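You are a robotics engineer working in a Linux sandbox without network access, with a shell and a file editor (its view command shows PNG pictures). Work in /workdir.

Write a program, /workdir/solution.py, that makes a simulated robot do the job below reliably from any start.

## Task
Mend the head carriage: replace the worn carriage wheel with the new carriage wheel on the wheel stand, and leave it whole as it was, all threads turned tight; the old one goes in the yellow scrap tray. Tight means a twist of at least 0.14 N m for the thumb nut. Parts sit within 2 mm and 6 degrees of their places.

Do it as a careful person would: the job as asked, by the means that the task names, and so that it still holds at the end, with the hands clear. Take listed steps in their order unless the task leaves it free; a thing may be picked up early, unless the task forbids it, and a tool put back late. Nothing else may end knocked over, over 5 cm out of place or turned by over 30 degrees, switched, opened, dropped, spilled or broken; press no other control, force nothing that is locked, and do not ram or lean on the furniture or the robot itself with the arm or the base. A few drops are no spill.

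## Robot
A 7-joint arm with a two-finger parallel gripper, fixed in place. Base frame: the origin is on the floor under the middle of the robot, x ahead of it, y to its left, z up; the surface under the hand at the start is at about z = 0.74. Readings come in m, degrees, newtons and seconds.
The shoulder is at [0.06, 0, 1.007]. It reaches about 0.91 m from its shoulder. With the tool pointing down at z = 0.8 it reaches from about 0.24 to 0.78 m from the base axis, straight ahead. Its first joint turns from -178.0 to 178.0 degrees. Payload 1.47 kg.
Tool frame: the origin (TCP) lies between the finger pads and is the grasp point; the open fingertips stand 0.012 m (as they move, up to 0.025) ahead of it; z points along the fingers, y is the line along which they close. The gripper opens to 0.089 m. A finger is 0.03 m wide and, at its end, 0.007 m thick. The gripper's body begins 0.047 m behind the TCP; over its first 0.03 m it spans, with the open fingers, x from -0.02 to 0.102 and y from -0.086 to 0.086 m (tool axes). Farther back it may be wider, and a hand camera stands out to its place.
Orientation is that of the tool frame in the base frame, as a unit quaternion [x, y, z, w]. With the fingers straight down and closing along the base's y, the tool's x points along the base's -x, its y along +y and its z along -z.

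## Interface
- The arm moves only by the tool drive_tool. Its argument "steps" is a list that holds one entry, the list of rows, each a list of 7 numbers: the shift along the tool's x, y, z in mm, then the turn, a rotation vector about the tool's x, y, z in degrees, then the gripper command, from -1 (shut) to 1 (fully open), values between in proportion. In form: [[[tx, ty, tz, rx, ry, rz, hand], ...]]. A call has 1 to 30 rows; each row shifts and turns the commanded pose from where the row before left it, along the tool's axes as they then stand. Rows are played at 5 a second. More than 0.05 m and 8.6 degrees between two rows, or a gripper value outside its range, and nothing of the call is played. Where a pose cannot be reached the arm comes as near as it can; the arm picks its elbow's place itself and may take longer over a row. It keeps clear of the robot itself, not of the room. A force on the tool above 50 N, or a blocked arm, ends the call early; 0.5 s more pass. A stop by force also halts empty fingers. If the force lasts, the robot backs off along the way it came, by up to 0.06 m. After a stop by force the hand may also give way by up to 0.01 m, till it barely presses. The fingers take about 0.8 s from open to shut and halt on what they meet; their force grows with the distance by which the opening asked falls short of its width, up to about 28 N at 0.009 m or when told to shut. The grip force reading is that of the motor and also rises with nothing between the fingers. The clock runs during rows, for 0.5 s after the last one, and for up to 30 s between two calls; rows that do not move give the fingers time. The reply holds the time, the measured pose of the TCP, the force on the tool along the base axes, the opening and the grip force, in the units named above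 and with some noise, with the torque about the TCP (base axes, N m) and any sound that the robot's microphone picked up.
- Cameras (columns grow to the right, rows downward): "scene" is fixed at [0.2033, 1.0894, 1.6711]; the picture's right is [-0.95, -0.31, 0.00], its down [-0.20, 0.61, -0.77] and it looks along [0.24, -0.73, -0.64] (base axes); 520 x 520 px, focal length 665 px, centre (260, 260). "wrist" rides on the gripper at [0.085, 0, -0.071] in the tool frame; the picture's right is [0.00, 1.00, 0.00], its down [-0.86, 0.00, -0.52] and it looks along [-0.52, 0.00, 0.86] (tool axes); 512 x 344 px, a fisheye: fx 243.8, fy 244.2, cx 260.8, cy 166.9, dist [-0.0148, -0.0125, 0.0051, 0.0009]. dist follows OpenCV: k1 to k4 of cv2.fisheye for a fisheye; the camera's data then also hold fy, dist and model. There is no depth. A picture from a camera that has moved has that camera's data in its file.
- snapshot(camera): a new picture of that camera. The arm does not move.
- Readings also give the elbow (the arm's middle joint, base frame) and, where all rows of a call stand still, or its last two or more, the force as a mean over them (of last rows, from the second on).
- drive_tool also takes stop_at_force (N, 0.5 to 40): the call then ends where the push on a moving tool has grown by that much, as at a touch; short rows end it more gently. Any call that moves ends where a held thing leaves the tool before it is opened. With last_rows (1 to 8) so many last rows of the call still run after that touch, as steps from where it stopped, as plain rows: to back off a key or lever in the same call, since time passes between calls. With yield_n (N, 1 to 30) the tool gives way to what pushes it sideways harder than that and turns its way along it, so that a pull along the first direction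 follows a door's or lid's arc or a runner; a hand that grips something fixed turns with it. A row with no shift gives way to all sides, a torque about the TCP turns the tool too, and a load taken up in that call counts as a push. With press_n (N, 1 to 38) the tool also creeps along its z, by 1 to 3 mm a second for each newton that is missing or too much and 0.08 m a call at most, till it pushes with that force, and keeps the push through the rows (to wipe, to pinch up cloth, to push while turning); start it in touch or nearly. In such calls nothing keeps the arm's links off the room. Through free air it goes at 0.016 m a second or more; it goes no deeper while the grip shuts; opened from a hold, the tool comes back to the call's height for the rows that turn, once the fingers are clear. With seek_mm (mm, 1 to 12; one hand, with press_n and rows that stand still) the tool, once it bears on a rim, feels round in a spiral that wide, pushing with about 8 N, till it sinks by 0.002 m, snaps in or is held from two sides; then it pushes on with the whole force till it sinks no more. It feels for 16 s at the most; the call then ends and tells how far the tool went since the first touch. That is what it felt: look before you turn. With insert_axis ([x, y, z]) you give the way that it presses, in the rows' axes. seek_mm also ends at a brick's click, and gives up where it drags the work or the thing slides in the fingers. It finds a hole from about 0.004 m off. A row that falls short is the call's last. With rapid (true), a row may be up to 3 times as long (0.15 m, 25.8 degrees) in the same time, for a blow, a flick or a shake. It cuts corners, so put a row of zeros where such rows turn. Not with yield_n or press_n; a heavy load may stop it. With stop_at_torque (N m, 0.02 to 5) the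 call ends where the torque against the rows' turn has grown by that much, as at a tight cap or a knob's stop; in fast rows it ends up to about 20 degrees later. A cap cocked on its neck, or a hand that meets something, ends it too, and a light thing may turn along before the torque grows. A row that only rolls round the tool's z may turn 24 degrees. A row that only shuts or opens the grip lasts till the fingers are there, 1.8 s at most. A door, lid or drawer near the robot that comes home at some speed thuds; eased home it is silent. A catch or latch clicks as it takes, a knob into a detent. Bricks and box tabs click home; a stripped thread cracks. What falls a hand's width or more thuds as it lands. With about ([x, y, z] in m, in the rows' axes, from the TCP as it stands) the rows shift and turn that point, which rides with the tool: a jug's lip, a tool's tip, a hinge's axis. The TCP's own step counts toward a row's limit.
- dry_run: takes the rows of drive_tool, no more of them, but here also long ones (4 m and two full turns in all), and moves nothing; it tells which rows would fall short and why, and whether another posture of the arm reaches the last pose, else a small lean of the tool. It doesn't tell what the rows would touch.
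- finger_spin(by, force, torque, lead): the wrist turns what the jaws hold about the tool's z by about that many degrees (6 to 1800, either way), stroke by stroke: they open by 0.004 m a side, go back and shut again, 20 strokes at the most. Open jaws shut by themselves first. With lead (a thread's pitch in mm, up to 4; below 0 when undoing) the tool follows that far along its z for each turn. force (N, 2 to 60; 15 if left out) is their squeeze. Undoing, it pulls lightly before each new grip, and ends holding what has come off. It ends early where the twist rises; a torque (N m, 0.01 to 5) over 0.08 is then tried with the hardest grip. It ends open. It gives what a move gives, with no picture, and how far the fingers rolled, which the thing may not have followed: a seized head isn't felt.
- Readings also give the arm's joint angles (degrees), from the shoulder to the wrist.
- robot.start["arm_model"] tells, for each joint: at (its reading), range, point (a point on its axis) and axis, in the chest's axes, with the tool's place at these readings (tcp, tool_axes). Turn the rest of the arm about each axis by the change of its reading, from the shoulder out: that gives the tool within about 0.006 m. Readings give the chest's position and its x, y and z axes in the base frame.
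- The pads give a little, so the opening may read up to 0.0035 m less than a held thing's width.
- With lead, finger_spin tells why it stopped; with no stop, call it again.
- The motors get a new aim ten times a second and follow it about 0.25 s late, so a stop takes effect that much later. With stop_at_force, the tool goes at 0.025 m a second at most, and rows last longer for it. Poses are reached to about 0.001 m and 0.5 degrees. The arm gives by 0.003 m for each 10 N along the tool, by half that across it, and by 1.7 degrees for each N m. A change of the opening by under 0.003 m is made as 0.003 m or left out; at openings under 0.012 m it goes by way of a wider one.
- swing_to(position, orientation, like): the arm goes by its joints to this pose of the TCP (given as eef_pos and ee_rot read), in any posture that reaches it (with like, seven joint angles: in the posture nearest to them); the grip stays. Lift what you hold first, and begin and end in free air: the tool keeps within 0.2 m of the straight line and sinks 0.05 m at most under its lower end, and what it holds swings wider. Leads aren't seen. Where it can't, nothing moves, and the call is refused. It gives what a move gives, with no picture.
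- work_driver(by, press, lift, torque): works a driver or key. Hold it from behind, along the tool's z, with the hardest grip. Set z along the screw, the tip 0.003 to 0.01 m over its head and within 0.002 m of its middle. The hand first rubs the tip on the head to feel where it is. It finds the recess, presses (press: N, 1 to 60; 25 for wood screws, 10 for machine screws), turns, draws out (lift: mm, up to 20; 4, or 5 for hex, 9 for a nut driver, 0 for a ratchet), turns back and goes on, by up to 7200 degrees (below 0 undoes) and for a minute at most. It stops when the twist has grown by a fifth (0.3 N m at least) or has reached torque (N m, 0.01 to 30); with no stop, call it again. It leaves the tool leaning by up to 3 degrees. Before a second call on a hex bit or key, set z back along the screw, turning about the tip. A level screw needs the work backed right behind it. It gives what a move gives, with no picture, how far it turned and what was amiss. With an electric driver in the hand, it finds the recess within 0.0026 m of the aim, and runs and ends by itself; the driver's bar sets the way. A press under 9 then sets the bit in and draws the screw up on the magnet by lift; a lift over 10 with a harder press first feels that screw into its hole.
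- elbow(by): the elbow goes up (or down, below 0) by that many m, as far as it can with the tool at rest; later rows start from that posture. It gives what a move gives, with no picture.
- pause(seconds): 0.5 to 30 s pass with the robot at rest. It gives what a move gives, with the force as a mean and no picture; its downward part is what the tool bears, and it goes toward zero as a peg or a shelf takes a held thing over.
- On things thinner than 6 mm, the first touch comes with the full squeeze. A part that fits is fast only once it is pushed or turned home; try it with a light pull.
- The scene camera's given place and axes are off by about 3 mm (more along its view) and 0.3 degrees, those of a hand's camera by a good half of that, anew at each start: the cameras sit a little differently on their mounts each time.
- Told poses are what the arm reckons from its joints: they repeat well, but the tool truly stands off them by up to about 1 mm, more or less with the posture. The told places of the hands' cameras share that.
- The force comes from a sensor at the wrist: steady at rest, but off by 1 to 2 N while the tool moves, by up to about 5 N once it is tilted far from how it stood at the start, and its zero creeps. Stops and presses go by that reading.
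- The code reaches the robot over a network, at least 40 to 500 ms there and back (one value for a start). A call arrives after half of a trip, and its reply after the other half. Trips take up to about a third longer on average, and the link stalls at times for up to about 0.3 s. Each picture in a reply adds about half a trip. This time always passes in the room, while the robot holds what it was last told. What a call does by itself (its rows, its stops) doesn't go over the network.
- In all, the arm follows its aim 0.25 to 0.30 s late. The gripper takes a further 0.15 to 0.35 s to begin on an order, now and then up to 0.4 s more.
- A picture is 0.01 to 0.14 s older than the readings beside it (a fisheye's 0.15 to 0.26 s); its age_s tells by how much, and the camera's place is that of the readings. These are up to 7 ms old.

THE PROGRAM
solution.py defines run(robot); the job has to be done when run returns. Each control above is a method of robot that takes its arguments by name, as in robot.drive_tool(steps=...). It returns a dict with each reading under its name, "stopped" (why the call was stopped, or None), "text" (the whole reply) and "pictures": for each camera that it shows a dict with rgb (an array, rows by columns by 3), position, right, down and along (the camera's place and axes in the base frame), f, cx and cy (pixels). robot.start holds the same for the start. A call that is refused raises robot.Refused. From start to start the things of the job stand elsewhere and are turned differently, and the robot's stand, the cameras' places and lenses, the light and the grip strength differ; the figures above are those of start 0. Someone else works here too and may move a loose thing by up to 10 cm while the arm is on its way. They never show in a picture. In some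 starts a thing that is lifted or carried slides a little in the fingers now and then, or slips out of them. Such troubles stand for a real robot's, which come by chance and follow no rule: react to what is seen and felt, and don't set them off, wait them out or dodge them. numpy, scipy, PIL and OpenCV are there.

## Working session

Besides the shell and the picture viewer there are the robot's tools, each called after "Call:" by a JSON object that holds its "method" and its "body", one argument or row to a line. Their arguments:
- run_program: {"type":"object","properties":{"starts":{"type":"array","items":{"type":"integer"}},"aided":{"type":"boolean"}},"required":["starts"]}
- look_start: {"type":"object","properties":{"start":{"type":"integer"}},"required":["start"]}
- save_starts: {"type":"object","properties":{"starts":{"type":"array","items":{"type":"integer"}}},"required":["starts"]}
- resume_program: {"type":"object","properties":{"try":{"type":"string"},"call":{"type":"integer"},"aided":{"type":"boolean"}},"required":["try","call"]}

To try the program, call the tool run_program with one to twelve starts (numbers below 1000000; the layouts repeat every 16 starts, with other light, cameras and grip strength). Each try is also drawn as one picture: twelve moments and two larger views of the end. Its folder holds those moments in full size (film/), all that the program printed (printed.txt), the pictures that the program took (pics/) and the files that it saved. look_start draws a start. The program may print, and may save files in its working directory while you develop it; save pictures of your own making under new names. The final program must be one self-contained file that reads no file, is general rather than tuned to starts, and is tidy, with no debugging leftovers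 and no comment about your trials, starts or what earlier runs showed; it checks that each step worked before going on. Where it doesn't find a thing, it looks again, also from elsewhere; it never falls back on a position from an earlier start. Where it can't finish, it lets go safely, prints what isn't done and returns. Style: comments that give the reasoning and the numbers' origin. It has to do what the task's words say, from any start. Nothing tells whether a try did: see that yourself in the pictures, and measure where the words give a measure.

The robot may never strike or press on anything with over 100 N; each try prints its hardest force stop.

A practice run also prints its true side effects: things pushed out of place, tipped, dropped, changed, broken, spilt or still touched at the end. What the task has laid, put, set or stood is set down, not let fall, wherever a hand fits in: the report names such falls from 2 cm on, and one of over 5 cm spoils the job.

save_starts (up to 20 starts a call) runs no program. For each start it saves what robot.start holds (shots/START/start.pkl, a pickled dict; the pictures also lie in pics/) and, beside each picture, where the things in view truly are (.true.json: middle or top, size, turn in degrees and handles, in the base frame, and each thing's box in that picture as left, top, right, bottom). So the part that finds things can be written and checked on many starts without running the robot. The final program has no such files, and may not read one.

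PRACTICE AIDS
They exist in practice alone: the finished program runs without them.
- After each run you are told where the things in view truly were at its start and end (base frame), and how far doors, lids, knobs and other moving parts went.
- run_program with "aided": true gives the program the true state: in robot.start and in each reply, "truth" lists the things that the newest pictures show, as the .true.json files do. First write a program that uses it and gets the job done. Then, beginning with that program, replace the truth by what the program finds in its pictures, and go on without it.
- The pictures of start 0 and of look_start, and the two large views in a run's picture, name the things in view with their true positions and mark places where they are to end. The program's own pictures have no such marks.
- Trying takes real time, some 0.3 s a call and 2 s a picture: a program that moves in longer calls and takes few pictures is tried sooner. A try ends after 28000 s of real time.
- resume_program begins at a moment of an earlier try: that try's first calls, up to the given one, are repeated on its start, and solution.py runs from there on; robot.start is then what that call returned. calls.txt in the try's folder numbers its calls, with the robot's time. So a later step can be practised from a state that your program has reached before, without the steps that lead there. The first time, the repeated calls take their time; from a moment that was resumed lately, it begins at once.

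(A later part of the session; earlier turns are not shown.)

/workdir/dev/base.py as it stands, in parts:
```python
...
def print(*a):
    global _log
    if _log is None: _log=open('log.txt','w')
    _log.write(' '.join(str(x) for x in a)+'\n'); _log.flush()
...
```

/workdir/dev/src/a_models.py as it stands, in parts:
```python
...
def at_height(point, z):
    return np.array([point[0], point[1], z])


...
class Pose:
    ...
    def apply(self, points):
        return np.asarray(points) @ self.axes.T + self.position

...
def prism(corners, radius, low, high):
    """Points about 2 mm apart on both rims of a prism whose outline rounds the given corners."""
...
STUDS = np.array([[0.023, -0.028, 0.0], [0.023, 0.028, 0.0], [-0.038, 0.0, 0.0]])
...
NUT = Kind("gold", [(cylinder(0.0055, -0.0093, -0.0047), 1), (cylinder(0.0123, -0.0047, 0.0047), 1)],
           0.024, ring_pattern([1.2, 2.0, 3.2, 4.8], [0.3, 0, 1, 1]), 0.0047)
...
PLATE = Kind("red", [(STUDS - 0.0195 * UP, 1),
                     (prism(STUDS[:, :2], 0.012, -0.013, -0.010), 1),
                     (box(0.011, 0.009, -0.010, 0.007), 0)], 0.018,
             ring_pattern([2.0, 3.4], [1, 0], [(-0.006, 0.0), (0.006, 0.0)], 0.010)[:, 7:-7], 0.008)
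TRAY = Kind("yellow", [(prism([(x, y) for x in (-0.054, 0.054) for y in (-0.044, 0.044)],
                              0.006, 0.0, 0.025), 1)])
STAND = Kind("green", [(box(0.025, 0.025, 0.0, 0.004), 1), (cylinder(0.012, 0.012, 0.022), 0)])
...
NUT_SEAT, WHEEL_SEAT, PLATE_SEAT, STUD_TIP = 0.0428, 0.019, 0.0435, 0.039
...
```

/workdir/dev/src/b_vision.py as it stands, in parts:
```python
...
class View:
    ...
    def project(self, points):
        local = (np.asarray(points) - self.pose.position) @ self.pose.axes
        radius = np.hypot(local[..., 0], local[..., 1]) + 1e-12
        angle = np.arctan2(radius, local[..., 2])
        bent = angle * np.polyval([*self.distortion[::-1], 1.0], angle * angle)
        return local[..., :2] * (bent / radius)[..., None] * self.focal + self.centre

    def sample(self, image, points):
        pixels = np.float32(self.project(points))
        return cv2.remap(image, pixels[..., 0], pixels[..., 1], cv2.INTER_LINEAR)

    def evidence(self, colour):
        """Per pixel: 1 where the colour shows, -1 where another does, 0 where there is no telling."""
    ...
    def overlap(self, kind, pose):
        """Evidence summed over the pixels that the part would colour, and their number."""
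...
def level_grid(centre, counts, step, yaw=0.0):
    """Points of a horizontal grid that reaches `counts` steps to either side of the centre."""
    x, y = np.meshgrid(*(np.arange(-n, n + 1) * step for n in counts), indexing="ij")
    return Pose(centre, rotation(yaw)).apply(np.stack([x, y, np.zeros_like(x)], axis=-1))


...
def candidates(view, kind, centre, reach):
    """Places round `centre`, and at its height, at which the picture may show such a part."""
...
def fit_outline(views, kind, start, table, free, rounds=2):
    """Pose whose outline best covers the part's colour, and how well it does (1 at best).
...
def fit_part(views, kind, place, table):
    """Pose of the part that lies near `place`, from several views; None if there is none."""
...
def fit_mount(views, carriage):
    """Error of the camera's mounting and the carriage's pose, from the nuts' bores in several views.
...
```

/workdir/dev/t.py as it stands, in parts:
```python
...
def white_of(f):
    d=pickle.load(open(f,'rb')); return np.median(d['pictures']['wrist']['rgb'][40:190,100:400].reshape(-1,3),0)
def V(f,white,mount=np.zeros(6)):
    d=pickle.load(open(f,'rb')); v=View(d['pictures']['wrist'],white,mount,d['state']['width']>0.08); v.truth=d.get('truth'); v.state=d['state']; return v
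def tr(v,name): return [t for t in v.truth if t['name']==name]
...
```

```bash
cd /workdir && cat dev/src/b_vision.py && cat dev/t.py && cat dev/t1.py
```

```text
# ------------------------------------------------------------------------------------ vision

# Hue range (degrees) and least saturation of each colour, once the table is made neutral grey.
# Brass has a hue of 39 and the tray of 48; saturations are half of what the surfaces show.
COLOURS = {"gold": (24, 43.5, 0.37), "yellow": (44, 62, 0.4), "red": (-15, 15, 0.5),
           "green": (110, 160, 0.28)}


class View:
    """A picture of the wrist camera together with the camera's model."""

    def __init__(self, picture, white, mount, fingers_open):
        self.raw = picture["rgb"]
        self.rgb = np.float32(self.raw / white)
        self.grey = self.rgb.mean(axis=2)
        self.focal = np.array([picture["f"], picture["fy"]])
        self.centre = np.array([picture["cx"], picture["cy"]])
        self.distortion = np.asarray(picture["dist"])
        u, _, vt = np.linalg.svd(np.column_stack([picture[k] for k in ("right", "down", "along")]))
        self.told = Pose(np.asarray(picture["position"], float), u @ vt)
        self.remount(mount)
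        self.maps = {}
        # The fingers fill the picture from row 192 down, but for the gap between open ones;
        # the lens leaves the corners black.
        rows, columns = np.indices(self.grey.shape) - self.centre[::-1, None, None]
        gap = fingers_open & (abs(columns) < 70) & (rows < 120)
        self.seen = np.float32(((rows < 25) | gap) & (np.hypot(rows, columns) < 245))

    def remount(self, mount):
        """Correct the told camera pose by a shift and a rotation vector in the camera's frame."""
        self.pose = Pose(self.told.apply(mount[:3]),
                         self.told.axes @ Rotation.from_rotvec(mount[3:]).as_matrix())

    def project(self, points):
        local = (np.asarray(points) - self.pose.position) @ self.pose.axes
        radius = np.hypot(local[..., 0], local[..., 1]) + 1e-12
        angle = np.arctan2(radius, local[..., 2])
        bent = angle * np.polyval([*self.distortion[::-1], 1.0], angle * angle)
        return local[..., :2] * (bent / radius)[..., None] * self.focal + self.centre

    def sample(self, image, points):
        pixels = np.float32(self.project(points))
        return cv2.remap(image, pixels[..., 0], pixels[..., 1], cv2.INTER_LINEAR)

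    def evidence(self, colour):
        """Per pixel: 1 where the colour shows, -1 where another does, 0 where there is no telling."""
        if colour not in self.maps:
            hue, saturation, value = cv2.split(
                cv2.cvtColor(cv2.GaussianBlur(self.rgb, (0, 0), 0.8), cv2.COLOR_RGB2HSV))
            low, high, least = COLOURS[colour]
            shows = ((hue - low) % 360 < high - low) & (saturation > least) & (value > 0.15)
            result = np.float32(np.where(shows, 1, -1))
            if colour == "gold":
                # Glare clips the red channel first, which turns brass yellow and then white.
                glare = self.raw[..., 0] > 245
                result[glare] = saturation[glare] > 0.2
                surround = cv2.morphologyEx(value, cv2.MORPH_CLOSE, np.ones((13, 13), np.uint8))
                result[value < 0.55 * surround] = -1  # the bore
            elif colour == "red":
                result[self.evidence("gold") > 0] = 0  # nuts may hide the plate's corners
            self.maps[colour] = result * self.seen
        return self.maps[colour]

    def overlap(self, kind, pose):
        """Evidence summed over the pixels that the part would colour, and their number."""
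        solids = list(kind.solids)
        if kind is NUT:
            facing = (self.pose.position - pose.position) @ pose.axes[:, 2] > 0
            solids.append((BORE + UP * (NUT.mark_z if facing else NUT.bottom), 0))
        outlines = [self.project(pose.apply(points)) for points, _ in solids]
        size = np.array(self.grey.shape[::-1])
        low = np.clip(np.min([o.min(axis=0) for o in outlines], axis=0), 0, size - 1).astype(int)
        high = np.clip(np.max([o.max(axis=0) for o in outlines], axis=0) + 2, low + 1, size).astype(int)
        # Drawn at three times the resolution, so that the sum changes smoothly with the pose.
        canvas = np.zeros(3 * (high - low)[::-1], np.uint8)
        for outline, (_, shows) in zip(outlines, solids):
            corners = np.int32(((outline - low) * 3 + 1) * 16)
            cv2.fillConvexPoly(canvas, cv2.convexHull(corners), 255 * shows, shift=4)
        cover = cv2.resize(canvas, tuple(high - low), interpolation=cv2.INTER_AREA) / np.float32(255)
        found = self.evidence(kind.colour)[low[1]:high[1], low[0]:high[0]]
        return float((cover * found).sum()), float((cover * abs(found)).sum())

    def mark_scores(self, kind, pose, reach):
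        """Correlation with the part's mark for level shifts of up to `reach`; also the shifted places."""
        margin = np.array(kind.mark.shape) // 2
        grid = level_grid(pose.position, round(reach / MARK_STEP) + margin, MARK_STEP, pose.yaw)
        patch = self.sample(self.grey, grid + kind.mark_z * UP)
        # A faint checker keeps blank patches from correlating by chance.
        patch += 0.015 * (np.indices(patch.shape).sum(axis=0) % 2 * 2 - 1)
        return (cv2.matchTemplate(patch, kind.mark, cv2.TM_CCOEFF_NORMED),
                grid[margin[0]:-margin[0], margin[1]:-margin[1]])

    def find_mark(self, kind, pose, reach):
        """Where the level part lies, near the given pose and at its height; None if it does not."""
        scores, places = self.mark_scores(kind, pose, reach)
        if scores.max() < MARK_MATCH:
            return None
        peak = places[np.unravel_index(scores.argmax(), scores.shape)]
        weights = np.maximum(scores - 0.85 * scores.max(), 0) * (apart(places, peak) < 0.002)
        return np.tensordot(weights, places, 2) / weights.sum()

    def tyre_shade(self, position):
        """Brightness of a level wheel's tyre: about 0.2 of the table's if sound, 0.6 if worn grey."""
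        return float(np.median(self.sample(self.grey, [position + cylinder(0.010, 0.004, 0.004)])))


MARK_MATCH = 0.5  # least correlation of a true mark


def level_grid(centre, counts, step, yaw=0.0):
    """Points of a horizontal grid that reaches `counts` steps to either side of the centre."""
    x, y = np.meshgrid(*(np.arange(-n, n + 1) * step for n in counts), indexing="ij")
    return Pose(centre, rotation(yaw)).apply(np.stack([x, y, np.zeros_like(x)], axis=-1))


def peaks(scores, places, least, spacing):
    """Places of the separate maxima over `least`, best first."""
    scores, found = scores.copy(), []
    while scores.max() > least and len(found) < 8:
        found.append(places[np.unravel_index(scores.argmax(), scores.shape)])
        scores[apart(places, found[-1]) < spacing] = least
    return found


def candidates(view, kind, centre, reach):
    """Places round `centre`, and at its height, at which the picture may show such a part."""
    if kind is WHEEL:
        return peaks(*view.mark_scores(kind, Pose(centre, np.eye(3)), reach), MARK_MATCH, 0.02)
    step = 0.002
    places = level_grid(centre, [round(reach / step)] * 2, step)
    shows = np.maximum(view.sample(view.evidence(kind.colour), places), 0)
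    # A blob of the part's size: more of the colour within than round about.
    inner, outer = (cv2.GaussianBlur(shows, (0, 0), k * kind.radius / step) for k in (0.4, 1.2))
    return peaks(inner - outer, places, 0.2, 1.6 * kind.radius)


def fit_outline(views, kind, start, table, free, rounds=2):
    """Pose whose outline best covers the part's colour, and how well it does (1 at best).

    `free` indexes what may change among x, y, z and the turns about these axes.
    """
    def varied(base, values):
        change = np.zeros(6)
        change[free] = values
        turn = Rotation.from_rotvec(change[3:] / kind.radius).as_matrix()
        return Pose(base.position + change[:3], turn @ base.axes)

    def cost(pose):
        sunk = max(table - 0.001 - pose.apply(kind.points)[:, 2].min(), 0.0)
        return 30 * sunk - sum(view.overlap(kind, pose)[0] for view in views) / area

    pose = start
    area = sum(view.overlap(kind, start)[1] for view in views) + 1.0
    for size in 0.3 * kind.radius * 0.4 ** np.arange(rounds):
        simplex = np.vstack([np.zeros(len(free)), size * np.eye(len(free))])
        result = minimize(lambda values: cost(varied(pose, values)), simplex[0], method="Nelder-Mead",
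                          options={"initial_simplex": simplex, "xatol": size / 25, "fatol": 1.0})
        pose = varied(pose, result.x)
    found, expected = np.sum([view.overlap(kind, pose) for view in views], axis=0)
    return pose, found, found / max(expected, 0.5 * area)


def fit_part(views, kind, place, table):
    """Pose of the part that lies near `place`, from several views; None if there is none."""
    if kind is WHEEL:
        return fit_wheel(views, place, table)
    # Where the views agree on the colour gives a first position, whatever the part lies on.
    step = kind.radius / 5
    cloud = np.stack([level_grid(at_height(place, table + z), (15, 15), step)
                      for z in np.arange(0.005, 0.055, 0.005)])
    agreed = np.sum([[cv2.GaussianBlur(view.sample(view.evidence(kind.colour), layer), (0, 0), 3)
                      for layer in cloud] for view in views], axis=0)
    middle = cloud[np.unravel_index(agreed.argmax(), agreed.shape)]
    if kind is NUT:
        free = [0, 1, 2, 3, 4, 5]
        starts = [Pose(middle, rotation(yaw, pitch))
                  for yaw, pitch in [(0, 0), (0, 180)] + [(yaw, 75) for yaw in range(0, 360, 60)]]
    else:
        free = [0, 1, 2, 3, 4, 5] if kind is PLATE else [0, 1, 5]
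        middle = middle + 0.01 * UP if kind is PLATE else at_height(middle, table)
        starts = sorted((Pose(middle, rotation(yaw)) for yaw in range(-180, 180, 30)),
                        key=lambda pose: -sum(view.overlap(kind, pose)[0] for view in views))[:5]
    rough = sorted((fit_outline(views, kind, start, table, free, 1) for start in starts),
                   key=lambda fit: -fit[1])
    pose, _, quality = max((fit_outline(views, kind, fit[0], table, free, 3) for fit in rough[:3]),
                           key=lambda fit: fit[1])
    fit_part.quality = quality
    return pose if quality > 0.7 else None


def fit_wheel(views, place, table):
    """A wheel always falls flat (its tread is a narrow ridge): find where its rings coincide."""
    best, position = MARK_MATCH, None
    for z in table + np.arange(0.003, 0.046, 0.001):
        matches = [view.mark_scores(WHEEL, Pose(at_height(place, z), np.eye(3)), 0.025) for view in views]
        scores = np.mean([scores for scores, _ in matches], axis=0)
        if scores.max() > best:
            best, position = scores.max(), matches[0][1][np.unravel_index(scores.argmax(), scores.shape)]
    fit_part.quality = best
    return None if position is None else Pose(position, np.eye(3))


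def fit_mount(views, carriage):
    """Error of the camera's mounting and the carriage's pose, from the nuts' bores in several views.

    Turning the hand moves the camera's error round with it, which tells it from the carriage's.
    `carriage` is the rough pose of the studs at the height of the nuts.
    """
    sightings = []
    for view in views:
        for stud in STUDS:
            found = view.find_mark(NUT, Pose(carriage.apply(stud), np.eye(3)), 0.006)
            if found is not None:
                sightings.append((view, stud, view.project(found + NUT.mark_z * UP)))

    def moved(values):
        return Pose(carriage.position + [*values[6:8], 0.0], rotation(carriage.yaw + values[8]))

    def misfit(values):
        for view in views:
            view.remount(values[:6])
        pixels = [view.project(moved(values).apply(stud + NUT.mark_z * UP)) - pixel
                  for view, stud, pixel in sightings]
        # Scaled by what is to be expected: half a pixel, and the mount's stated 2 mm and 0.2 degrees.
        return np.concatenate([np.ravel(pixels) / 0.5, values[:3] / 0.002, values[3:6] / np.radians(0.2)])

    if len(sightings) < 2 * len(views):
        return None
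    result = least_squares(misfit, np.zeros(9), loss="soft_l1", x_scale=[0.002] * 8 + [1.0])
    fit_mount.res = (len(sightings), np.sqrt(np.mean(result.fun[:-6]**2))/2)
    return (result.x[:6], moved(result.x)) if np.median(abs(result.fun)) < 2 else None


import sys,pickle,glob,os,time,numpy as np,cv2
np.set_printoptions(precision=2,suppress=True,linewidth=170)
exec(open('dev/src/a_models.py').read()+open('dev/src/b_vision.py').read())
def white_of(f):
    d=pickle.load(open(f,'rb')); return np.median(d['pictures']['wrist']['rgb'][40:190,100:400].reshape(-1,3),0)
def V(f,white,mount=np.zeros(6)):
    d=pickle.load(open(f,'rb')); v=View(d['pictures']['wrist'],white,mount,d['state']['width']>0.08); v.truth=d.get('truth'); v.state=d['state']; return v
def tr(v,name): return [t for t in v.truth if t['name']==name]
T=0.74
exec(open('dev/t.py').read())
mounts={}
for s in (2,3,4,5,6,7,8,9,11,13,14,15):
    d=f'runs/008_start{s}/'; w=white_of(d+'o0.pkl'); o=V(d+'o0.pkl',w); vs=[V(d+f'c{i}.pkl',w) for i in range(3)]
    c=np.array(tr(o,'front plate')[0]['centre']); c[0]=np.floor(c[0]*100)/100+0.0056+0.0075
    t0=time.time()
    cand={k:candidates(o,K,np.array([0.6,0.05,T+z]),0.45) for k,K,z in(('p',PLATE,0.03),('t',TRAY,0.012),('s',STAND,0.004),('n',NUT,0.04))}
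    p=fit_part(vs,PLATE,cand['p'][0],T); q=fit_part.quality
    m,car=fit_mount(vs,Pose(at_height(p.position,T+NUT_SEAT),rotation(p.yaw)))
    mounts[s]=m
    print(s,[len(x) for x in cand.values()],'plate',(p.position-[*c[:2],T+PLATE_SEAT])*1000,angles_of(p.axes),'q%.2f'%q,'| mount',m[:3]*1000,np.degrees(m[3:]),'car',(car.position-c)[:2]*1000,'%.2f'%car.yaw,np.array(fit_mount.res),'t%.1f'%(time.time()-t0))
    o.remount(m); w0=V(d+'w0.pkl',w,m); t0v=V(d+'t0.pkl',w,m)
    st=np.array(tr(o,'wheel stand')[0]['centre']); ty=tr(o,'scrap tray')[0]
    a=fit_part([o],TRAY,cand['t'][0],T); qa=fit_part.quality; b=fit_part([t0v],TRAY,cand['t'][0],T); qb=fit_part.quality
    out=[]
    for x in cand['s']: fit_part([o],STAND,x,T); out.append((round(apart(x,st)*1000),round(fit_part.quality,2)))
    wc=candidates(w0,WHEEL,at_height(st,T+WHEEL_ON_STAND),0.15)
    print('     tray',(a.position-ty['centre'])[:2]*1000,'%.0f q%.2f'%(a.yaw,qa),(b.position-ty['centre'])[:2]*1000,'%.0f q%.2f'%(b.yaw,qb),ty['yaw'],'stand',out,'wheel',[(x-st)[:2]*1000 for x in wc][:3],len(wc),'%.2f'%w0.mark_scores(WHEEL,Pose(wc[0],np.eye(3)),0.002)[0].max())
pickle.dump(mounts,open('tmp/mounts.pkl','wb'))
```

```bash
cd /workdir && cat dev/base.py && cat dev/e10.py && cat dev/e12.py
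```

```text
import numpy as np, cv2, pickle, time
from scipy.spatial.transform import Rotation as Rot
np.set_printoptions(precision=4, suppress=True, linewidth=160)
R0 = np.diag([-1.0, 1.0, -1.0])
def ori(yaw=0, lean=0):
    return Rot.from_euler('z', yaw, degrees=True).as_matrix() @ Rot.from_euler('y', -lean, degrees=True).as_matrix() @ R0
def G(w): return float(np.clip(w/0.0887*2-1,-1,1))
def yawof(R): return float(np.degrees(np.arctan2(-R[0,1],R[1,1])))
class Arm:
    def __init__(s, robot):
        s.r = robot; s.grip = 1.0; s.take(robot.start); s.sync()
        if robot.start['width']<0.08: s.grip=G(robot.start['width']) if robot.start['finger_force']<5 else -1
    def sync(s): s.cp=s.p.copy(); s.cR=s.R.copy()
    def take(s, rep):
        s.rep = rep
        s.p = np.array(rep['eef_pos'], float); s.R = Rot.from_quat(rep['ee_rot']).as_matrix()
        return rep
    def show(s,tag=''):
        r=s.rep
        extra=[l for l in r['text'].split('\n') if l.split(':')[0] not in ('time','eef_pos','ee_rot','force','wrist_torque','width','finger_force','joint angles','elbow','chest position','chest axes',"joints allow a turn about the tool's z of")]
        extra=[e[:70] for e in extra if not e.startswith(('stops so','mean f'))]
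        print(tag,'t',r['time'],s.p,'err',np.round((s.p-s.cp)*1000,1),'yaw %.1f'%yawof(s.R),'tilt',np.round(np.degrees(s.R[:2,2]),1),'F',r['force'],'T',r['wrist_torque'],'w',r['width'],r['finger_force'],'j7',r['joint angles'][6],extra)
    def rows(s, p, R, step=0.04, rstep=8):
        rv = Rot.from_matrix(s.cR.T @ R).as_rotvec()
        d = np.asarray(p) - s.cp
        n = int(max(1, np.ceil(np.linalg.norm(d)/step), np.ceil(np.degrees(np.linalg.norm(rv))/rstep)))
        out=[]; Rc=s.cR.copy(); pc=s.cp.copy()
        for i in range(n):
            tgt=s.cR@Rot.from_rotvec(rv*(i+1)/n).as_matrix()
            sh=np.round(Rc.T @ (s.cp+d*(i+1)/n-pc)*1000,1); tu=np.round(Rot.from_matrix(Rc.T@tgt).as_rotvec(degrees=True),2)
            out.append([*sh, *tu, s.grip]); pc=pc+Rc@sh/1000
            Rc = Rc @ Rot.from_rotvec(tu,degrees=True).as_matrix()
        return [[float(x) for x in r] for r in out]
    def play(s,rows,tag='go',**kw):
        s.take(s.r.drive_tool(steps=[rows], **kw))
        for r in rows:
            s.cp=s.cp+s.cR@np.array(r[:3])/1000; s.cR=s.cR@Rot.from_rotvec(r[3:6],degrees=True).as_matrix()
        s.show(tag)
        if s.rep['stopped'] or 'press_n' in kw or 'yield_n' in kw or np.linalg.norm(s.p-s.cp)>0.008: s.sync(); return False
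        return True
    def go(s, p, R=None, grip=None, step=0.04, rstep=8, still=0, **kw):
        R = s.cR if R is None else R
        if grip is not None: s.grip=grip
        rows = s.rows(np.array(p), R, step=step, rstep=rstep)+[[0,0,0,0,0,0,s.grip]]*still
        for i in range(0,len(rows),30):
            if not s.play(rows[i:i+30],**kw): break
        return s.rep
    def hand(s,g):
        s.grip=g; s.play([[0,0,0,0,0,0,g]],'hand')
    def spin(s,**kw):
        s.take(s.r.finger_spin(**kw)); s.show(f'spin {kw}'); s.sync()
        s.grip=-1 if s.rep['finger_force']>8 else G(s.rep['width'])
    def snap(s, name, cam='wrist'):
        rep = s.r.snapshot(camera=cam)
        rep['state']={k:v for k,v in s.rep.items() if k not in('pictures',)}
        pickle.dump(rep, open(f'{name}.pkl','wb'))
        return rep
def thing(rep, name):
    return [t for t in rep['truth'] if t['name']==name]
def tr(rep,*names):
    for t in rep['truth']:
        if t['name'] in names: print('    ',t['name'],t['centre'],t['yaw'],t['tilt'],t['foot_top_z'])

import sys
class Tee:
    def __init__(s): s.f=open('log.txt','w')
    def write(s,x): s.f.write(x); s.f.flush()
    def flush(s): pass
_log=None
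def print(*a):
    global _log
    if _log is None: _log=open('log.txt','w')
    _log.write(' '.join(str(x) for x in a)+'\n'); _log.flush()
def near(rep,name,n):
    t=min(thing(rep,name),key=lambda t:np.hypot(*(np.array(t['centre'][:2])-n[:2])))
    print('     ',name,t['centre'],t['yaw'],t['tilt'],t['foot_top_z']); return t

def swing(a,p,R):
    j1=np.degrees(np.arctan2(p[1],p[0]-0.06))
    a.take(a.r.swing_to(position=[float(x) for x in p],orientation=[float(x) for x in Rot.from_matrix(R).as_quat()],like=[float(j1),10,0,110,0,60,0])); a.sync(); a.show('swing')
class Abort(Exception): pass
N='thumb nut'
def held(a,tag):
    if a.rep['width']<0.012 or 'left the tool' in str(a.rep['stopped']):
        print('LOST',tag); a.sync(); a.snap('lost0')
        p=a.p.copy(); a.go([p[0],p[1],0.85],grip=1,still=2)
        for i,yaw in enumerate((180,120,240)):
            R=ori(yaw); a.go([*(p-0.04*R[:,0])[:2],0.85],R,still=1); r=a.snap(f'lost{i+1}')
        for t in r['truth']:
            if 'nut' in t['name'] or 'carriage wheel' in t['name'] or 'plate' in t['name']: print('    ',t)
        raise Abort()
def carry(a,p,R=None,tag='',**kw):
    a.go(p,R,step=kw.pop('step',0.02),**kw); held(a,tag)
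def setdown(a,z,tag,name):
    carry(a,[*a.cp[:2],z+0.005],tag=tag); a.snap(tag+'_low')
    a.go([*a.cp[:2],z-0.005],step=0.001,stop_at_force=3); held(a,tag); near(a.rep,name,a.p)
    a.hand(G(a.rep['width']+0.012)); a.snap(tag+'_rel')
    a.go([*a.cp[:2],0.825],step=0.02,still=1); a.snap(tag+'_over'); return near(a.rep,name,a.p)
def pick(a,p,z,R,w,tag):
    a.go([*a.cp[:2],max(a.cp[2],0.825)],grip=G(w+0.010))
    a.go([*(p-0.04*R[:2,0]),0.83],R,still=1); a.snap(tag+'_look')
    a.go([*p,0.825],R); a.go([*p,z+0.018],still=1); a.snap(tag+'_above')
    a.go([*p,z],step=0.004,stop_at_force=6); a.snap(tag+'_open'); a.hand(-1); a.snap(tag+'_grip')
def job(robot):
    a = Arm(robot)
    c = np.array(thing(robot.start,'front plate')[0]['centre'])
    swing(a,[c[0]-0.1,c[1],0.98],ori(180,-25)); r=a.snap('o0')
    op=G(0.031)
    studs=[(c[:2]+d,y0) for d,y0 in (((0.030,-0.0283),95),((0.030,0.0283),205),((-0.0305,0),150))]
    parks=[]; home=[]
    for i,(n,y0) in enumerate(studs):
        a.go([*n,0.83],ori(y0+30),grip=op,still=1); a.snap(f'n{i}_above')
        a.go([*n,0.803],ori(y0+30),step=0.005)
        a.go([*n,0.803],ori(y0+60)); a.snap(f'n{i}_open')
        for k in range(16):
            rows=([[0,0,0,0,0,0,op]]+[[0,0,0,0,0,20,op]]*3+[[0,0,0,0,0,0,-1]]+[[0,0,-0.1,0,0,-20,-1]]+[[0,0,0,0,0,-20,-1]]*2)*3
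            a.play(rows,'strokes'); a.grip=-1
            if k>=10:
                a.snap(f'n{i}_grip'); p0=a.p.copy()
                a.go(a.cp+[0,0,0.003],still=2); near(a.rep,N,n)
                if a.p[2]-p0[2]>0.0015: break
                a.go(a.cp-[0,0,0.003])
        else: raise Abort()
        home.append(p0); print('OFF',k)
        a.go(a.cp+[0,0,0.004],step=0.003,stop_at_force=10); held(a,f'n{i} lift'); a.snap(f'n{i}_up')
        park=c[:2]+[(-0.085,-0.085,-0.15)[i],(-0.03,0.06,0.06)[i]]
        if i==0: park=c[:2]+[-0.215,0.06]
        if i<2: carry(a,[n[0],c[1]+0.07*np.sign(n[1]-c[1]),a.cp[2]],tag=f'n{i} out'); carry(a,[c[0]-0.07,a.cp[1],a.cp[2]],ori(180),tag=f'n{i} out')
        carry(a,[*park,a.cp[2]],ori(180),tag=f'n{i} out')
        parks.append(np.array(setdown(a,0.769,f'n{i}',N)['centre'][:2]))
    # plate
    P='front plate'; b=c[:2]+[0.007,0]
    pick(a,b,0.804,ori(180),0.018,'p0'); ph=a.p.copy()
    a.go(a.cp+[0,0,0.021],step=0.002,stop_at_force=10); held(a,'plate lift'); near(a.rep,P,b); a.snap('p0_up')
    if a.rep['stopped']: raise Abort()
    carry(a,[b[0]-0.115,b[1]-0.02,a.cp[2]],tag='plate out')
    t=setdown(a,0.780,'p0',P); pp=np.array(t['centre'][:2])+[0.007,0]
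    for i,yaw in enumerate((180,120,240)):
        R=ori(yaw); a.go([*(c-0.035*R[:,0])[:2],0.84],R,still=1,grip=1); r=a.snap(f'bare{i}')
    # worn
    W='worn carriage wheel'; n=studs[2][0]
    pick(a,n,0.7797,ori(180),0.024,'w0'); wh=a.p.copy()
    a.go(a.cp+[0,0,0.030],step=0.002,stop_at_force=10); held(a,'worn lift'); near(a.rep,W,n); r=a.snap('w0_up')
    if a.rep['stopped']: raise Abort()
    tray=np.array((thing(r,'yellow scrap tray') or thing(robot.start,'yellow scrap tray'))[0]['top'][:2])
    carry(a,[*(tray-[0.05,0]),0.812],tag='worn out'); r=a.snap('w0_tray'); tray=np.array(thing(r,'yellow scrap tray')[0]['top'][:2])
    carry(a,[*tray,0.812],tag='worn out')
    setdown(a,0.7697,'w0',W)
    # new
    C='carriage wheel'; a.go([c[0]-0.1,c[1],0.98],ori(180,-25),grip=1,still=1); r=a.snap('o1')
    s=np.array([t for t in thing(r,C) if t['centre'][2]<0.758][0]['centre'][:2])
    a.go([*(s-[0.04,0]),0.84],ori(180)); s=np.array(near(a.snap('w1_pre'),C,s)['centre'][:2])
    pick(a,s,0.7777,ori(180),0.024,'w1')
    a.go(a.cp+[0,0,0.012],step=0.002,stop_at_force=10); held(a,'new lift'); near(a.rep,C,s)
    carry(a,[*s,0.812],tag='new lift'); a.snap('w1_up')
    carry(a,[*wh[:2],0.812],tag='new in',still=1); near(a.rep,C,n); a.snap('w1_at')
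    a.go([*wh[:2],0.776],step=0.001,stop_at_force=5); near(a.rep,C,n); held(a,'new down'); a.snap('w1_on')
    if a.p[2]>0.782: raise Abort()
    a.hand(G(0.034)); a.go([*wh[:2],0.83],step=0.01,still=1); near(a.snap('w1_done'),C,n)
    # plate back
    pick(a,pp,0.780,ori(180),0.018,'p1')
    carry(a,[*a.cp[:2],0.825],tag='plate lift2'); a.snap('p1_up')
    carry(a,[*ph[:2],0.825],tag='plate in',still=1); near(a.rep,P,b); a.snap('p1_at')
    a.go([*ph[:2],0.800],step=0.001,stop_at_force=5); near(a.rep,P,b); held(a,'plate down'); a.snap('p1_on')
    if a.p[2]>0.806: raise Abort()
    a.hand(G(0.030)); a.go([*ph[:2],0.83],step=0.01,still=1); near(a.snap('p1_done'),P,b)
    for i in (1,2,0):
        n,y0=studs[i]
        pick(a,parks[i],0.7695,ori(180),0.024,f'm{i}')
        carry(a,[*a.cp[:2],0.815],tag=f'm{i} lift'); a.snap(f'm{i}_up')
        if i<2: carry(a,[c[0]-0.07,c[1]+0.07*np.sign(n[1]-c[1]),0.815],tag=f'm{i} in'); carry(a,[n[0],a.cp[1],0.815],ori(y0+60),tag=f'm{i} in')
        carry(a,[*home[i][:2],0.815],ori(y0+60),tag=f'm{i} in',still=1); near(a.rep,N,n); a.snap(f'm{i}_at')
        a.go([*home[i][:2],0.804],step=0.0005,stop_at_force=4); near(a.rep,N,n); held(a,f'm{i} down'); a.snap(f'm{i}_on')
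        a.play([[0,0,0,0,0,20,-1]]*3,'first'); a.hand(op); a.go([*home[i][:2],0.807],grip=op)
        for k in range(16):
            rows=([[0,0,0,0,0,0,op]]+[[0,0,0,0,0,-20,op]]*3+[[0,0,0,0,0,0,-1]]+[[0,0,0.1,0,0,20,-1]]+[[0,0,0,0,0,20,-1]]*2)*3
            a.play(rows,'strokes',stop_at_torque=0.1)
            if a.rep['stopped']: break
        near(a.rep,N,n); a.hand(op); a.sync(); a.go([*home[i][:2],0.803],ori(y0+45)); a.hand(-1)
        a.play([[0,0,0,0,0,1,-1]]*15,'tight',stop_at_torque=0.2); a.play([[0,0,0,0,0,0,-1]]*2,'still'); near(a.rep,N,n)
        a.hand(op); a.go([*a.cp[:2],0.83],step=0.01,still=1); a.snap(f'm{i}_done')
    a.go([c[0]-0.1,c[1],0.98],ori(180,-25),grip=1,still=1); r=a.snap('o2'); print('DONE')
def run(robot):
    try: job(robot)
    except Abort: print('ABORT')
N='thumb nut'; W='worn carriage wheel'; C='carriage wheel'; P='front plate'
def views(a,p,tag,yaws=(180,120,240)):
    a.go([*a.cp[:2],0.84],ori(180),grip=1)
    for i,yaw in enumerate(yaws):
        R=ori(yaw); a.go([*(p[:2]-0.03*R[:2,0]),0.835],R,still=1); r=a.snap(f'{tag}_{i}')
    a.go([*a.cp[:2],0.84],ori(180))
    return r
def grab(a,c,R,w=0.036,ahead=0.016):
    c=np.array(c); a.go([*a.cp[:2],0.84],grip=G(w)); a.go([*(c-R[:,2]*0.06)[:2],0.84],R); a.go(c-R[:,2]*0.045,R); a.go(c-R[:,2]*ahead,step=0.003,stop_at_force=5); a.hand(-1); a.sync()
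def put(a,xy,R,name,ahead=0.016):
    a.go([*a.cp[:2],0.815],step=0.01); c=np.array([*xy,0.785])
    a.go(c-R[:,2]*ahead,R,step=0.02); near(a.rep,name,c); print(a.rep['joint angles'],a.rep['elbow'])
    a.go(a.cp-[0,0,0.05],step=0.002,stop_at_force=3); near(a.rep,name,c)
    a.hand(G(0.04)); near(a.rep,name,c); a.go(a.cp-R[:,2]*0.02+[0,0,0.03],step=0.01)
def run(robot):
    a = Arm(robot)
    r=a.snap('x'); s=np.array(thing(r,W)[0]['centre']); c=s+[0.0305,0,0]
    spot=c[:2]+[-0.13,0.17]
    r=views(a,c+[-0.15,0.06,0],'up',(180,))
    n=near(r,N,c[:2]+[-0.15,0.06])['centre']
    grab(a,n,ori(180,20)); put(a,spot,ori(180,-60),N)
    n=near(views(a,spot,'side1'),N,spot)['centre']
    # collar points away from the robot now: go on to upside down
    grab(a,n,ori(180,0)); put(a,spot,ori(180,-62),N)
    n=near(views(a,spot,'flip1'),N,spot)['centre']
    grab(a,n,ori(180,20),ahead=0.021); put(a,spot,ori(180,-60),N)
    n=near(views(a,spot,'side2'),N,spot)['centre']
    grab(a,n,ori(180,0)); put(a,spot,ori(180,-52),N)
    n=near(views(a,spot,'back'),N,spot)['centre']
    grab(a,n,ori(180,0),ahead=0.021); a.go([*a.cp[:2],0.82]); a.go([c[0]-0.01,c[1]-0.04,0.815],ori(150,-35)); a.hand(1)
    near(views(a,c+[-0.01,-0.04,0],'oncar',(180,110,60)),N,c)
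    grab(a,s,ori(180,0),w=0.032,ahead=0.021); a.go([*a.cp[:2],0.815],step=0.003); put(a,spot,ori(180,0),W,0.021)
    n=near(views(a,spot,'wflat'),W,spot)['centre']
    grab(a,n,ori(180,22),ahead=0.019); put(a,spot,ori(180,-62),W)
    n=near(views(a,spot,'wside',(180,120,240,60,300)),W,spot)['centre']
    r=views(a,c+[-0.115,-0.02,0],'pflat'); b=np.array(thing(r,P)[0]['centre'])+[0.007,0,0.005]
    grab(a,b,ori(180),w=0.03,ahead=0.021); a.go([*a.cp[:2],0.828]); a.go([c[0]+0.018,c[1]+0.012,0.828],ori(195)); a.hand(1)
    near(views(a,c,'paskew'),P,c)
    for i,dy in enumerate((-0.08,0.08)):
        a.go([c[0]-0.13,c[1]+dy,0.98],ori(180,-25),still=1); a.snap(f'sv{i}')
```

```bash
cd /workdir && cat > dev/t2.py <<'EOF'
exec(open('dev/t.py').read())
s=2
d=f'runs/008_start{s}/'; w=white_of(d+'o0.pkl'); o=V(d+'o0.pkl',w); vs=[V(d+f'c{i}.pkl',w) for i in range(3)]
print(w, o.truth)
cand={k:candidates(o,K,np.array([0.6,0.05,T+z]),0.45) for k,K,z in(('p',PLATE,0.03),('t',TRAY,0.012),('s',STAND,0.004),('n',NUT,0.04))}
np.set_printoptions(precision=4)
print(cand)
p=fit_part(vs,PLATE,cand['p'][0],T); print(p,fit_part.quality)
c=np.array(tr(o,'front plate')[0]['centre'])
pose=Pose(np.array([c[0]+0.0075,c[1],T+PLATE_SEAT]),np.eye(3))
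ims=[]
for v in [o]+vs:
    print(v.overlap(PLATE,pose))
    e=v.evidence('red'); im=v.raw.copy(); 
    ev=np.uint8((e+1)*127)[...,None].repeat(3,2)
    for pts,_ in PLATE.solids:
        for q in v.project(pose.apply(pts)): 
            cv2.circle(im,tuple(np.int32(q)),0,(0,255,0),-1); cv2.circle(ev,tuple(np.int32(q)),0,(0,255,0),-1)
    ims.append(np.hstack([im,ev]))
cv2.imwrite('tmp/a.png',np.vstack(ims)[...,::-1])
EOF
python3 dev/t2.py
```

```text
[172. 165. 146.] [{'name': 'carriage wheel', 'centre': [0.766, 0.016, 0.759], 'size': [0.024, 0.024, 0.01], 'yaw': -90.0, 'tilt': 0, 'foot_top_z': [0.754, 0.764]}, {'name': 'carriage wheel', 'centre': [0.619, -0.117, 0.757], 'size': [0.024, 0.024, 0.01], 'yaw': -107.0, 'tilt': 0, 'foot_top_z': [0.752, 0.762]}, {'name': 'front plate', 'centre': [0.736, -0.012, 0.778], 'size': [0.08, 0.085, 0.027], 'yaw': -90.0, 'tilt': 0, 'foot_top_z': [0.764, 0.791]}, {'name': 'thumb nut', 'centre': [0.766, 0.016, 0.78], 'size': [0.025, 0.025, 0.014], 'yaw': -90.0, 'tilt': 0, 'foot_top_z': [0.773, 0.787]}, {'name': 'thumb nut', 'centre': [0.766, -0.04, 0.78], 'size': [0.025, 0.025, 0.014], 'yaw': -90.0, 'tilt': 0, 'foot_top_z': [0.773, 0.787]}, {'name': 'thumb nut', 'centre': [0.705, -0.012, 0.78], 'size': [0.025, 0.025, 0.014], 'yaw': -90.0, 'tilt': 0, 'foot_top_z': [0.773, 0.787]}, {'name': 'worn carriage wheel', 'centre': [0.705, -0.012, 0.759], 'size': [0.024, 0.024, 0.01], 'yaw': -90.0, 'tilt': 0, 'foot_top_z': [0.754, 0.764]}, {'name': 'yellow scrap tray', 'top': [0.745, 0.218, 0.744], 'size': [0.088, 0.108], 'yaw': -90.0}, {'name': 'wheel stand', 'centre': [0.619, -0.117, 0.748], 'size': [0.05, 0.05, 0.017], 'yaw': -107.0, 'tilt': 0, 'foot_top_z': [0.74, 0.757]}, {'name': 'scrap tray', 'centre': [0.745, 0.218, 0.752], 'size': [0.1,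 0.12, 0.025], 'yaw': -90.0, 'tilt': 0, 'foot_top_z': [0.74, 0.765]}, {'name': 'gold stepper driver', 'centre': [0.708, -0.295, 0.755], 'size': [0.016, 0.02, 0.023], 'yaw': -90.0, 'tilt': 0, 'foot_top_z': [0.744, 0.767]}, {'name': 'blue stepper driver', 'centre': [0.76, -0.295, 0.755], 'size': [0.016, 0.02, 0.023], 'yaw': -90.0, 'tilt': 0, 'foot_top_z': [0.744, 0.767]}, {'name': 'carriage leaflet', 'centre': [1.015, 0.026, 0.873], 'size': [0.42, 0.193, 0.265], 'yaw': -81.0, 'tilt': 0, 'foot_top_z': [0.74, 1.005]}, {'name': 'blue stepper driver', 'centre': [0.708, -0.345, 0.755], 'size': [0.016, 0.02, 0.023], 'yaw': -90.0, 'tilt': 0, 'foot_top_z': [0.744, 0.767]}, {'name': 'antistatic mat', 'centre': [0.76, -0.32, 0.742], 'size': [0.1, 0.15, 0.004], 'yaw': -90.0, 'tilt': 0, 'foot_top_z': [0.74, 0.744]}, {'name': 'gold stepper driver', 'centre': [0.76, -0.345, 0.755], 'size': [0.016, 0.02, 0.023], 'yaw': -90.0, 'tilt': 0, 'foot_top_z': [0.744, 0.767]}]
{'p': [array([ 0.738, -0.016,  0.77 ])], 't': [array([0.748, 0.222, 0.752])], 's': [array([ 0.626, -0.106,  0.744])], 'n': [array([ 0.768, -0.01 ,  0.78 ]), array([0.74 , 0.008, 0.78 ]), array([ 0.85 , -0.378,  0.78 ]), array([ 0.702, -0.012,  0.78 ]), array([ 0.866, -0.4  ,  0.78 ]), array([ 0.742, -0.03 ,  0.78 ]), array([ 0.756, -0.324,  0.78 ]), array([ 0.706, -0.272,  0.78 ])]}
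None 0.0
(131.56472778320312, 1446.215576171875)
(4729.0078125, 6040.7646484375)
(4406.451171875, 5956.2392578125)
(4162.0078125, 6012.486328125)
```

View /workdir/tmp/a.png

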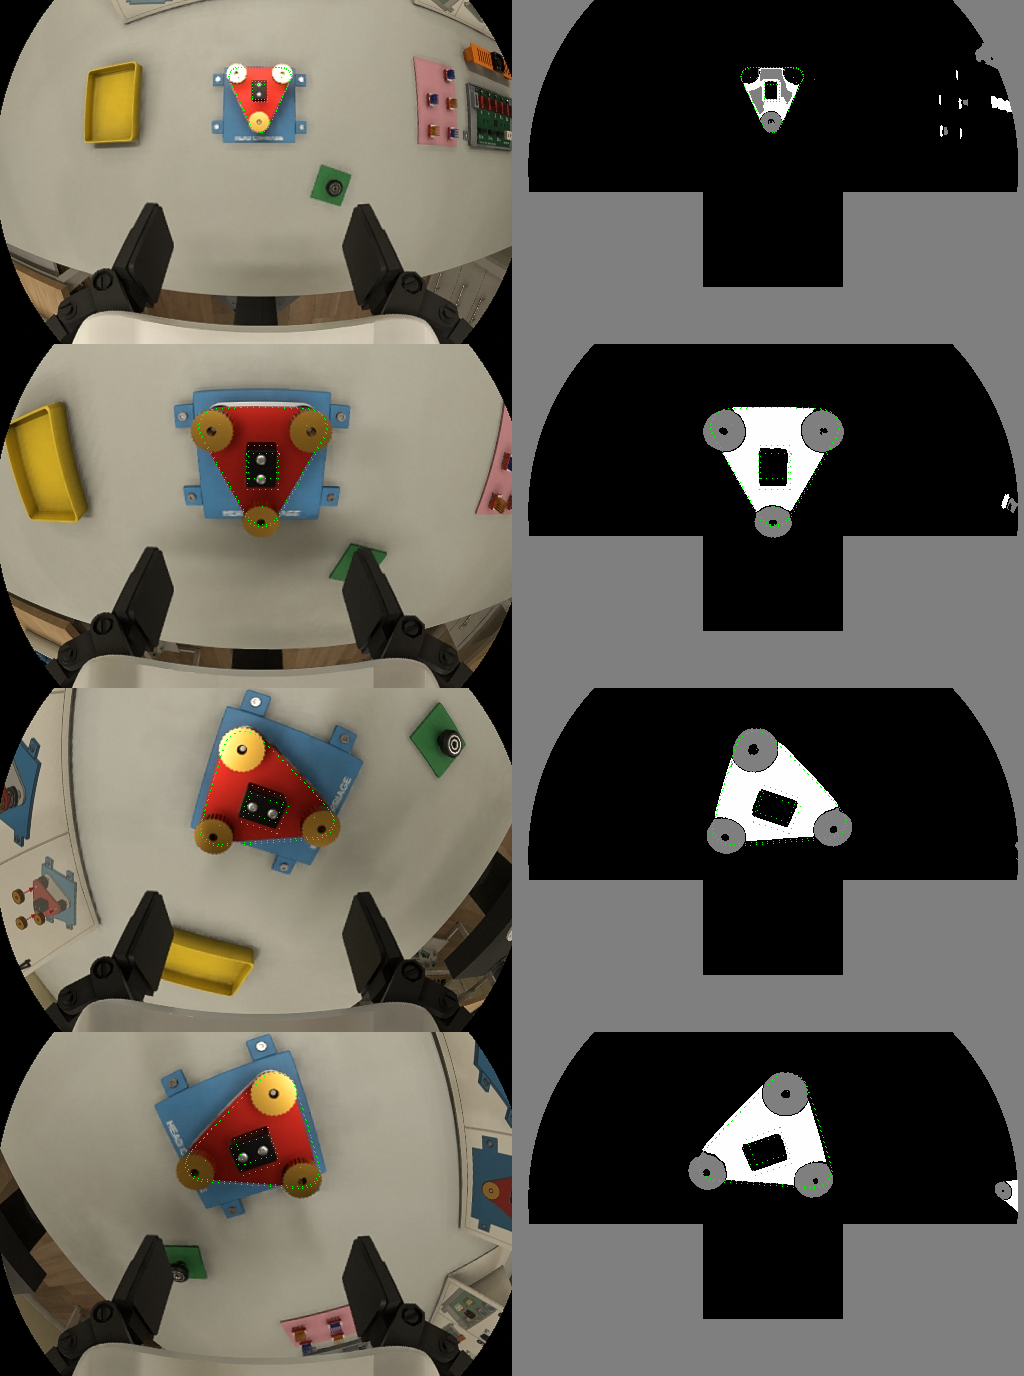

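```bash
cd /workdir && cat > dev/t2.py <<'EOF'
exec(open('dev/t.py').read())
np.set_printoptions(precision=4)
s=2
d=f'runs/008_start{s}/'; w=white_of(d+'o0.pkl'); o=V(d+'o0.pkl',w); vs=[V(d+f'c{i}.pkl',w) for i in range(3)]
c=np.array(tr(o,'front plate')[0]['centre'])
pose=Pose(np.array([c[0]+0.0075,c[1],T+PLATE_SEAT]),np.eye(3))
print(fit_outline(vs,PLATE,pose,T,[0,1,2,3,4,5],2))
kind=PLATE; place=c
step = kind.radius / 5
cloud = np.stack([level_grid(at_height(place, T + z), (15, 15), step) for z in np.arange(0.005, 0.055, 0.005)])
agreed = np.sum([[cv2.GaussianBlur(view.sample(view.evidence(kind.colour), layer), (0, 0), 3) for layer in cloud] for view in vs], axis=0)
print(cloud[np.unravel_index(agreed.argmax(), agreed.shape)],agreed.max(),kind.radius)
EOF
python3 dev/t2.py
```

```text
(Pose(position=array([ 0.7425, -0.0113,  0.7756]), axes=array([[ 0.999 ,  0.0229,  0.0381],
       [-0.0233,  0.9997,  0.0089],
       [-0.0378, -0.0098,  0.9992]])), np.float64(14617.87841796875), np.float64(0.8506308935924574))
[ 0.746 -0.012  0.745] -0.07831586 0.05000000074505806
```

```bash
cd /workdir && cat > dev/t2.py <<'EOF'
exec(open('dev/t.py').read())
np.set_printoptions(precision=4)
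ims=[]
for s,run in((2,'016'),(5,'015')):
    d=f'runs/008_start{s}/'; w=white_of(d+'o0.pkl'); vs=[V(d+f'c{i}.pkl',w) for i in range(3)]
    c=np.array(tr(vs[0],'front plate')[0]['centre'])
    m,car=fit_mount(vs,Pose(np.array([c[0]+0.0075,c[1],T+NUT_SEAT]),np.eye(3)))
    print(m,car,fit_mount.res)
    row=[]
    for i in range(3):
        v=V(f'runs/{run}_start{s}/pflat_{i}.pkl',w,m); t=tr(v,'front plate')[0]; print(t)
        g=level_grid(np.array([t['centre'][0],t['centre'][1],0.7495]),(250,250),0.0002)
        im=v.sample(v.raw,g)[::-1,::-1].copy()
        pts=prism(STUDS[:,:2]+[0.0075,0],0.012,0,0)
        for q in pts: cv2.circle(im,(int(250-q[1]/0.0002),int(250-q[0]/0.0002)),1,(0,255,0),-1)
        row.append(im)
    ims.append(np.hstack(row))
cv2.imwrite('tmp/a.png',np.vstack(ims)[...,::-1])
EOF
python3 dev/t2.py
```

```text
[ 0.0018  0.0019  0.0004 -0.0012  0.0003 -0.0001] Pose(position=array([ 0.7425, -0.0127,  0.7828]), axes=array([[ 1.    ,  0.0042,  0.    ],
       [-0.0042,  1.    , -0.    ],
       [-0.    ,  0.    ,  1.    ]])) (9, np.float64(0.2239959922389201))
{'name': 'front plate', 'centre': [0.621, -0.032, 0.753], 'size': [0.08, 0.085, 0.027], 'yaw': -90.0, 'tilt': 0, 'foot_top_z': [0.74, 0.767]}
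{'name': 'front plate', 'centre': [0.621, -0.032, 0.753], 'size': [0.08, 0.085, 0.027], 'yaw': -90.0, 'tilt': 0, 'foot_top_z': [0.74, 0.767]}
{'name': 'front plate', 'centre': [0.621, -0.032, 0.753], 'size': [0.08, 0.085, 0.027], 'yaw': -90.0, 'tilt': 0, 'foot_top_z': [0.74, 0.767]}
[-0.0006  0.0002 -0.0029 -0.0005 -0.      0.    ] Pose(position=array([0.6931, 0.0871, 0.7828]), axes=array([[ 1.    ,  0.0006,  0.    ],
       [-0.0006,  1.    , -0.    ],
       [-0.    ,  0.    ,  1.    ]])) (9, np.float64(0.2582486256316267))
{'name': 'front plate', 'centre': [0.571, 0.068, 0.753], 'size': [0.08, 0.085, 0.027], 'yaw': -90.0, 'tilt': 0, 'foot_top_z': [0.74, 0.767]}
{'name': 'front plate', 'centre': [0.571, 0.068, 0.753], 'size': [0.08, 0.085, 0.027], 'yaw': -90.0, 'tilt': 0, 'foot_top_z': [0.74, 0.767]}
{'name': 'front plate', 'centre': [0.571, 0.068, 0.753], 'size': [0.08, 0.085, 0.027], 'yaw': -90.0, 'tilt': 0, 'foot_top_z': [0.74, 0.767]}
```

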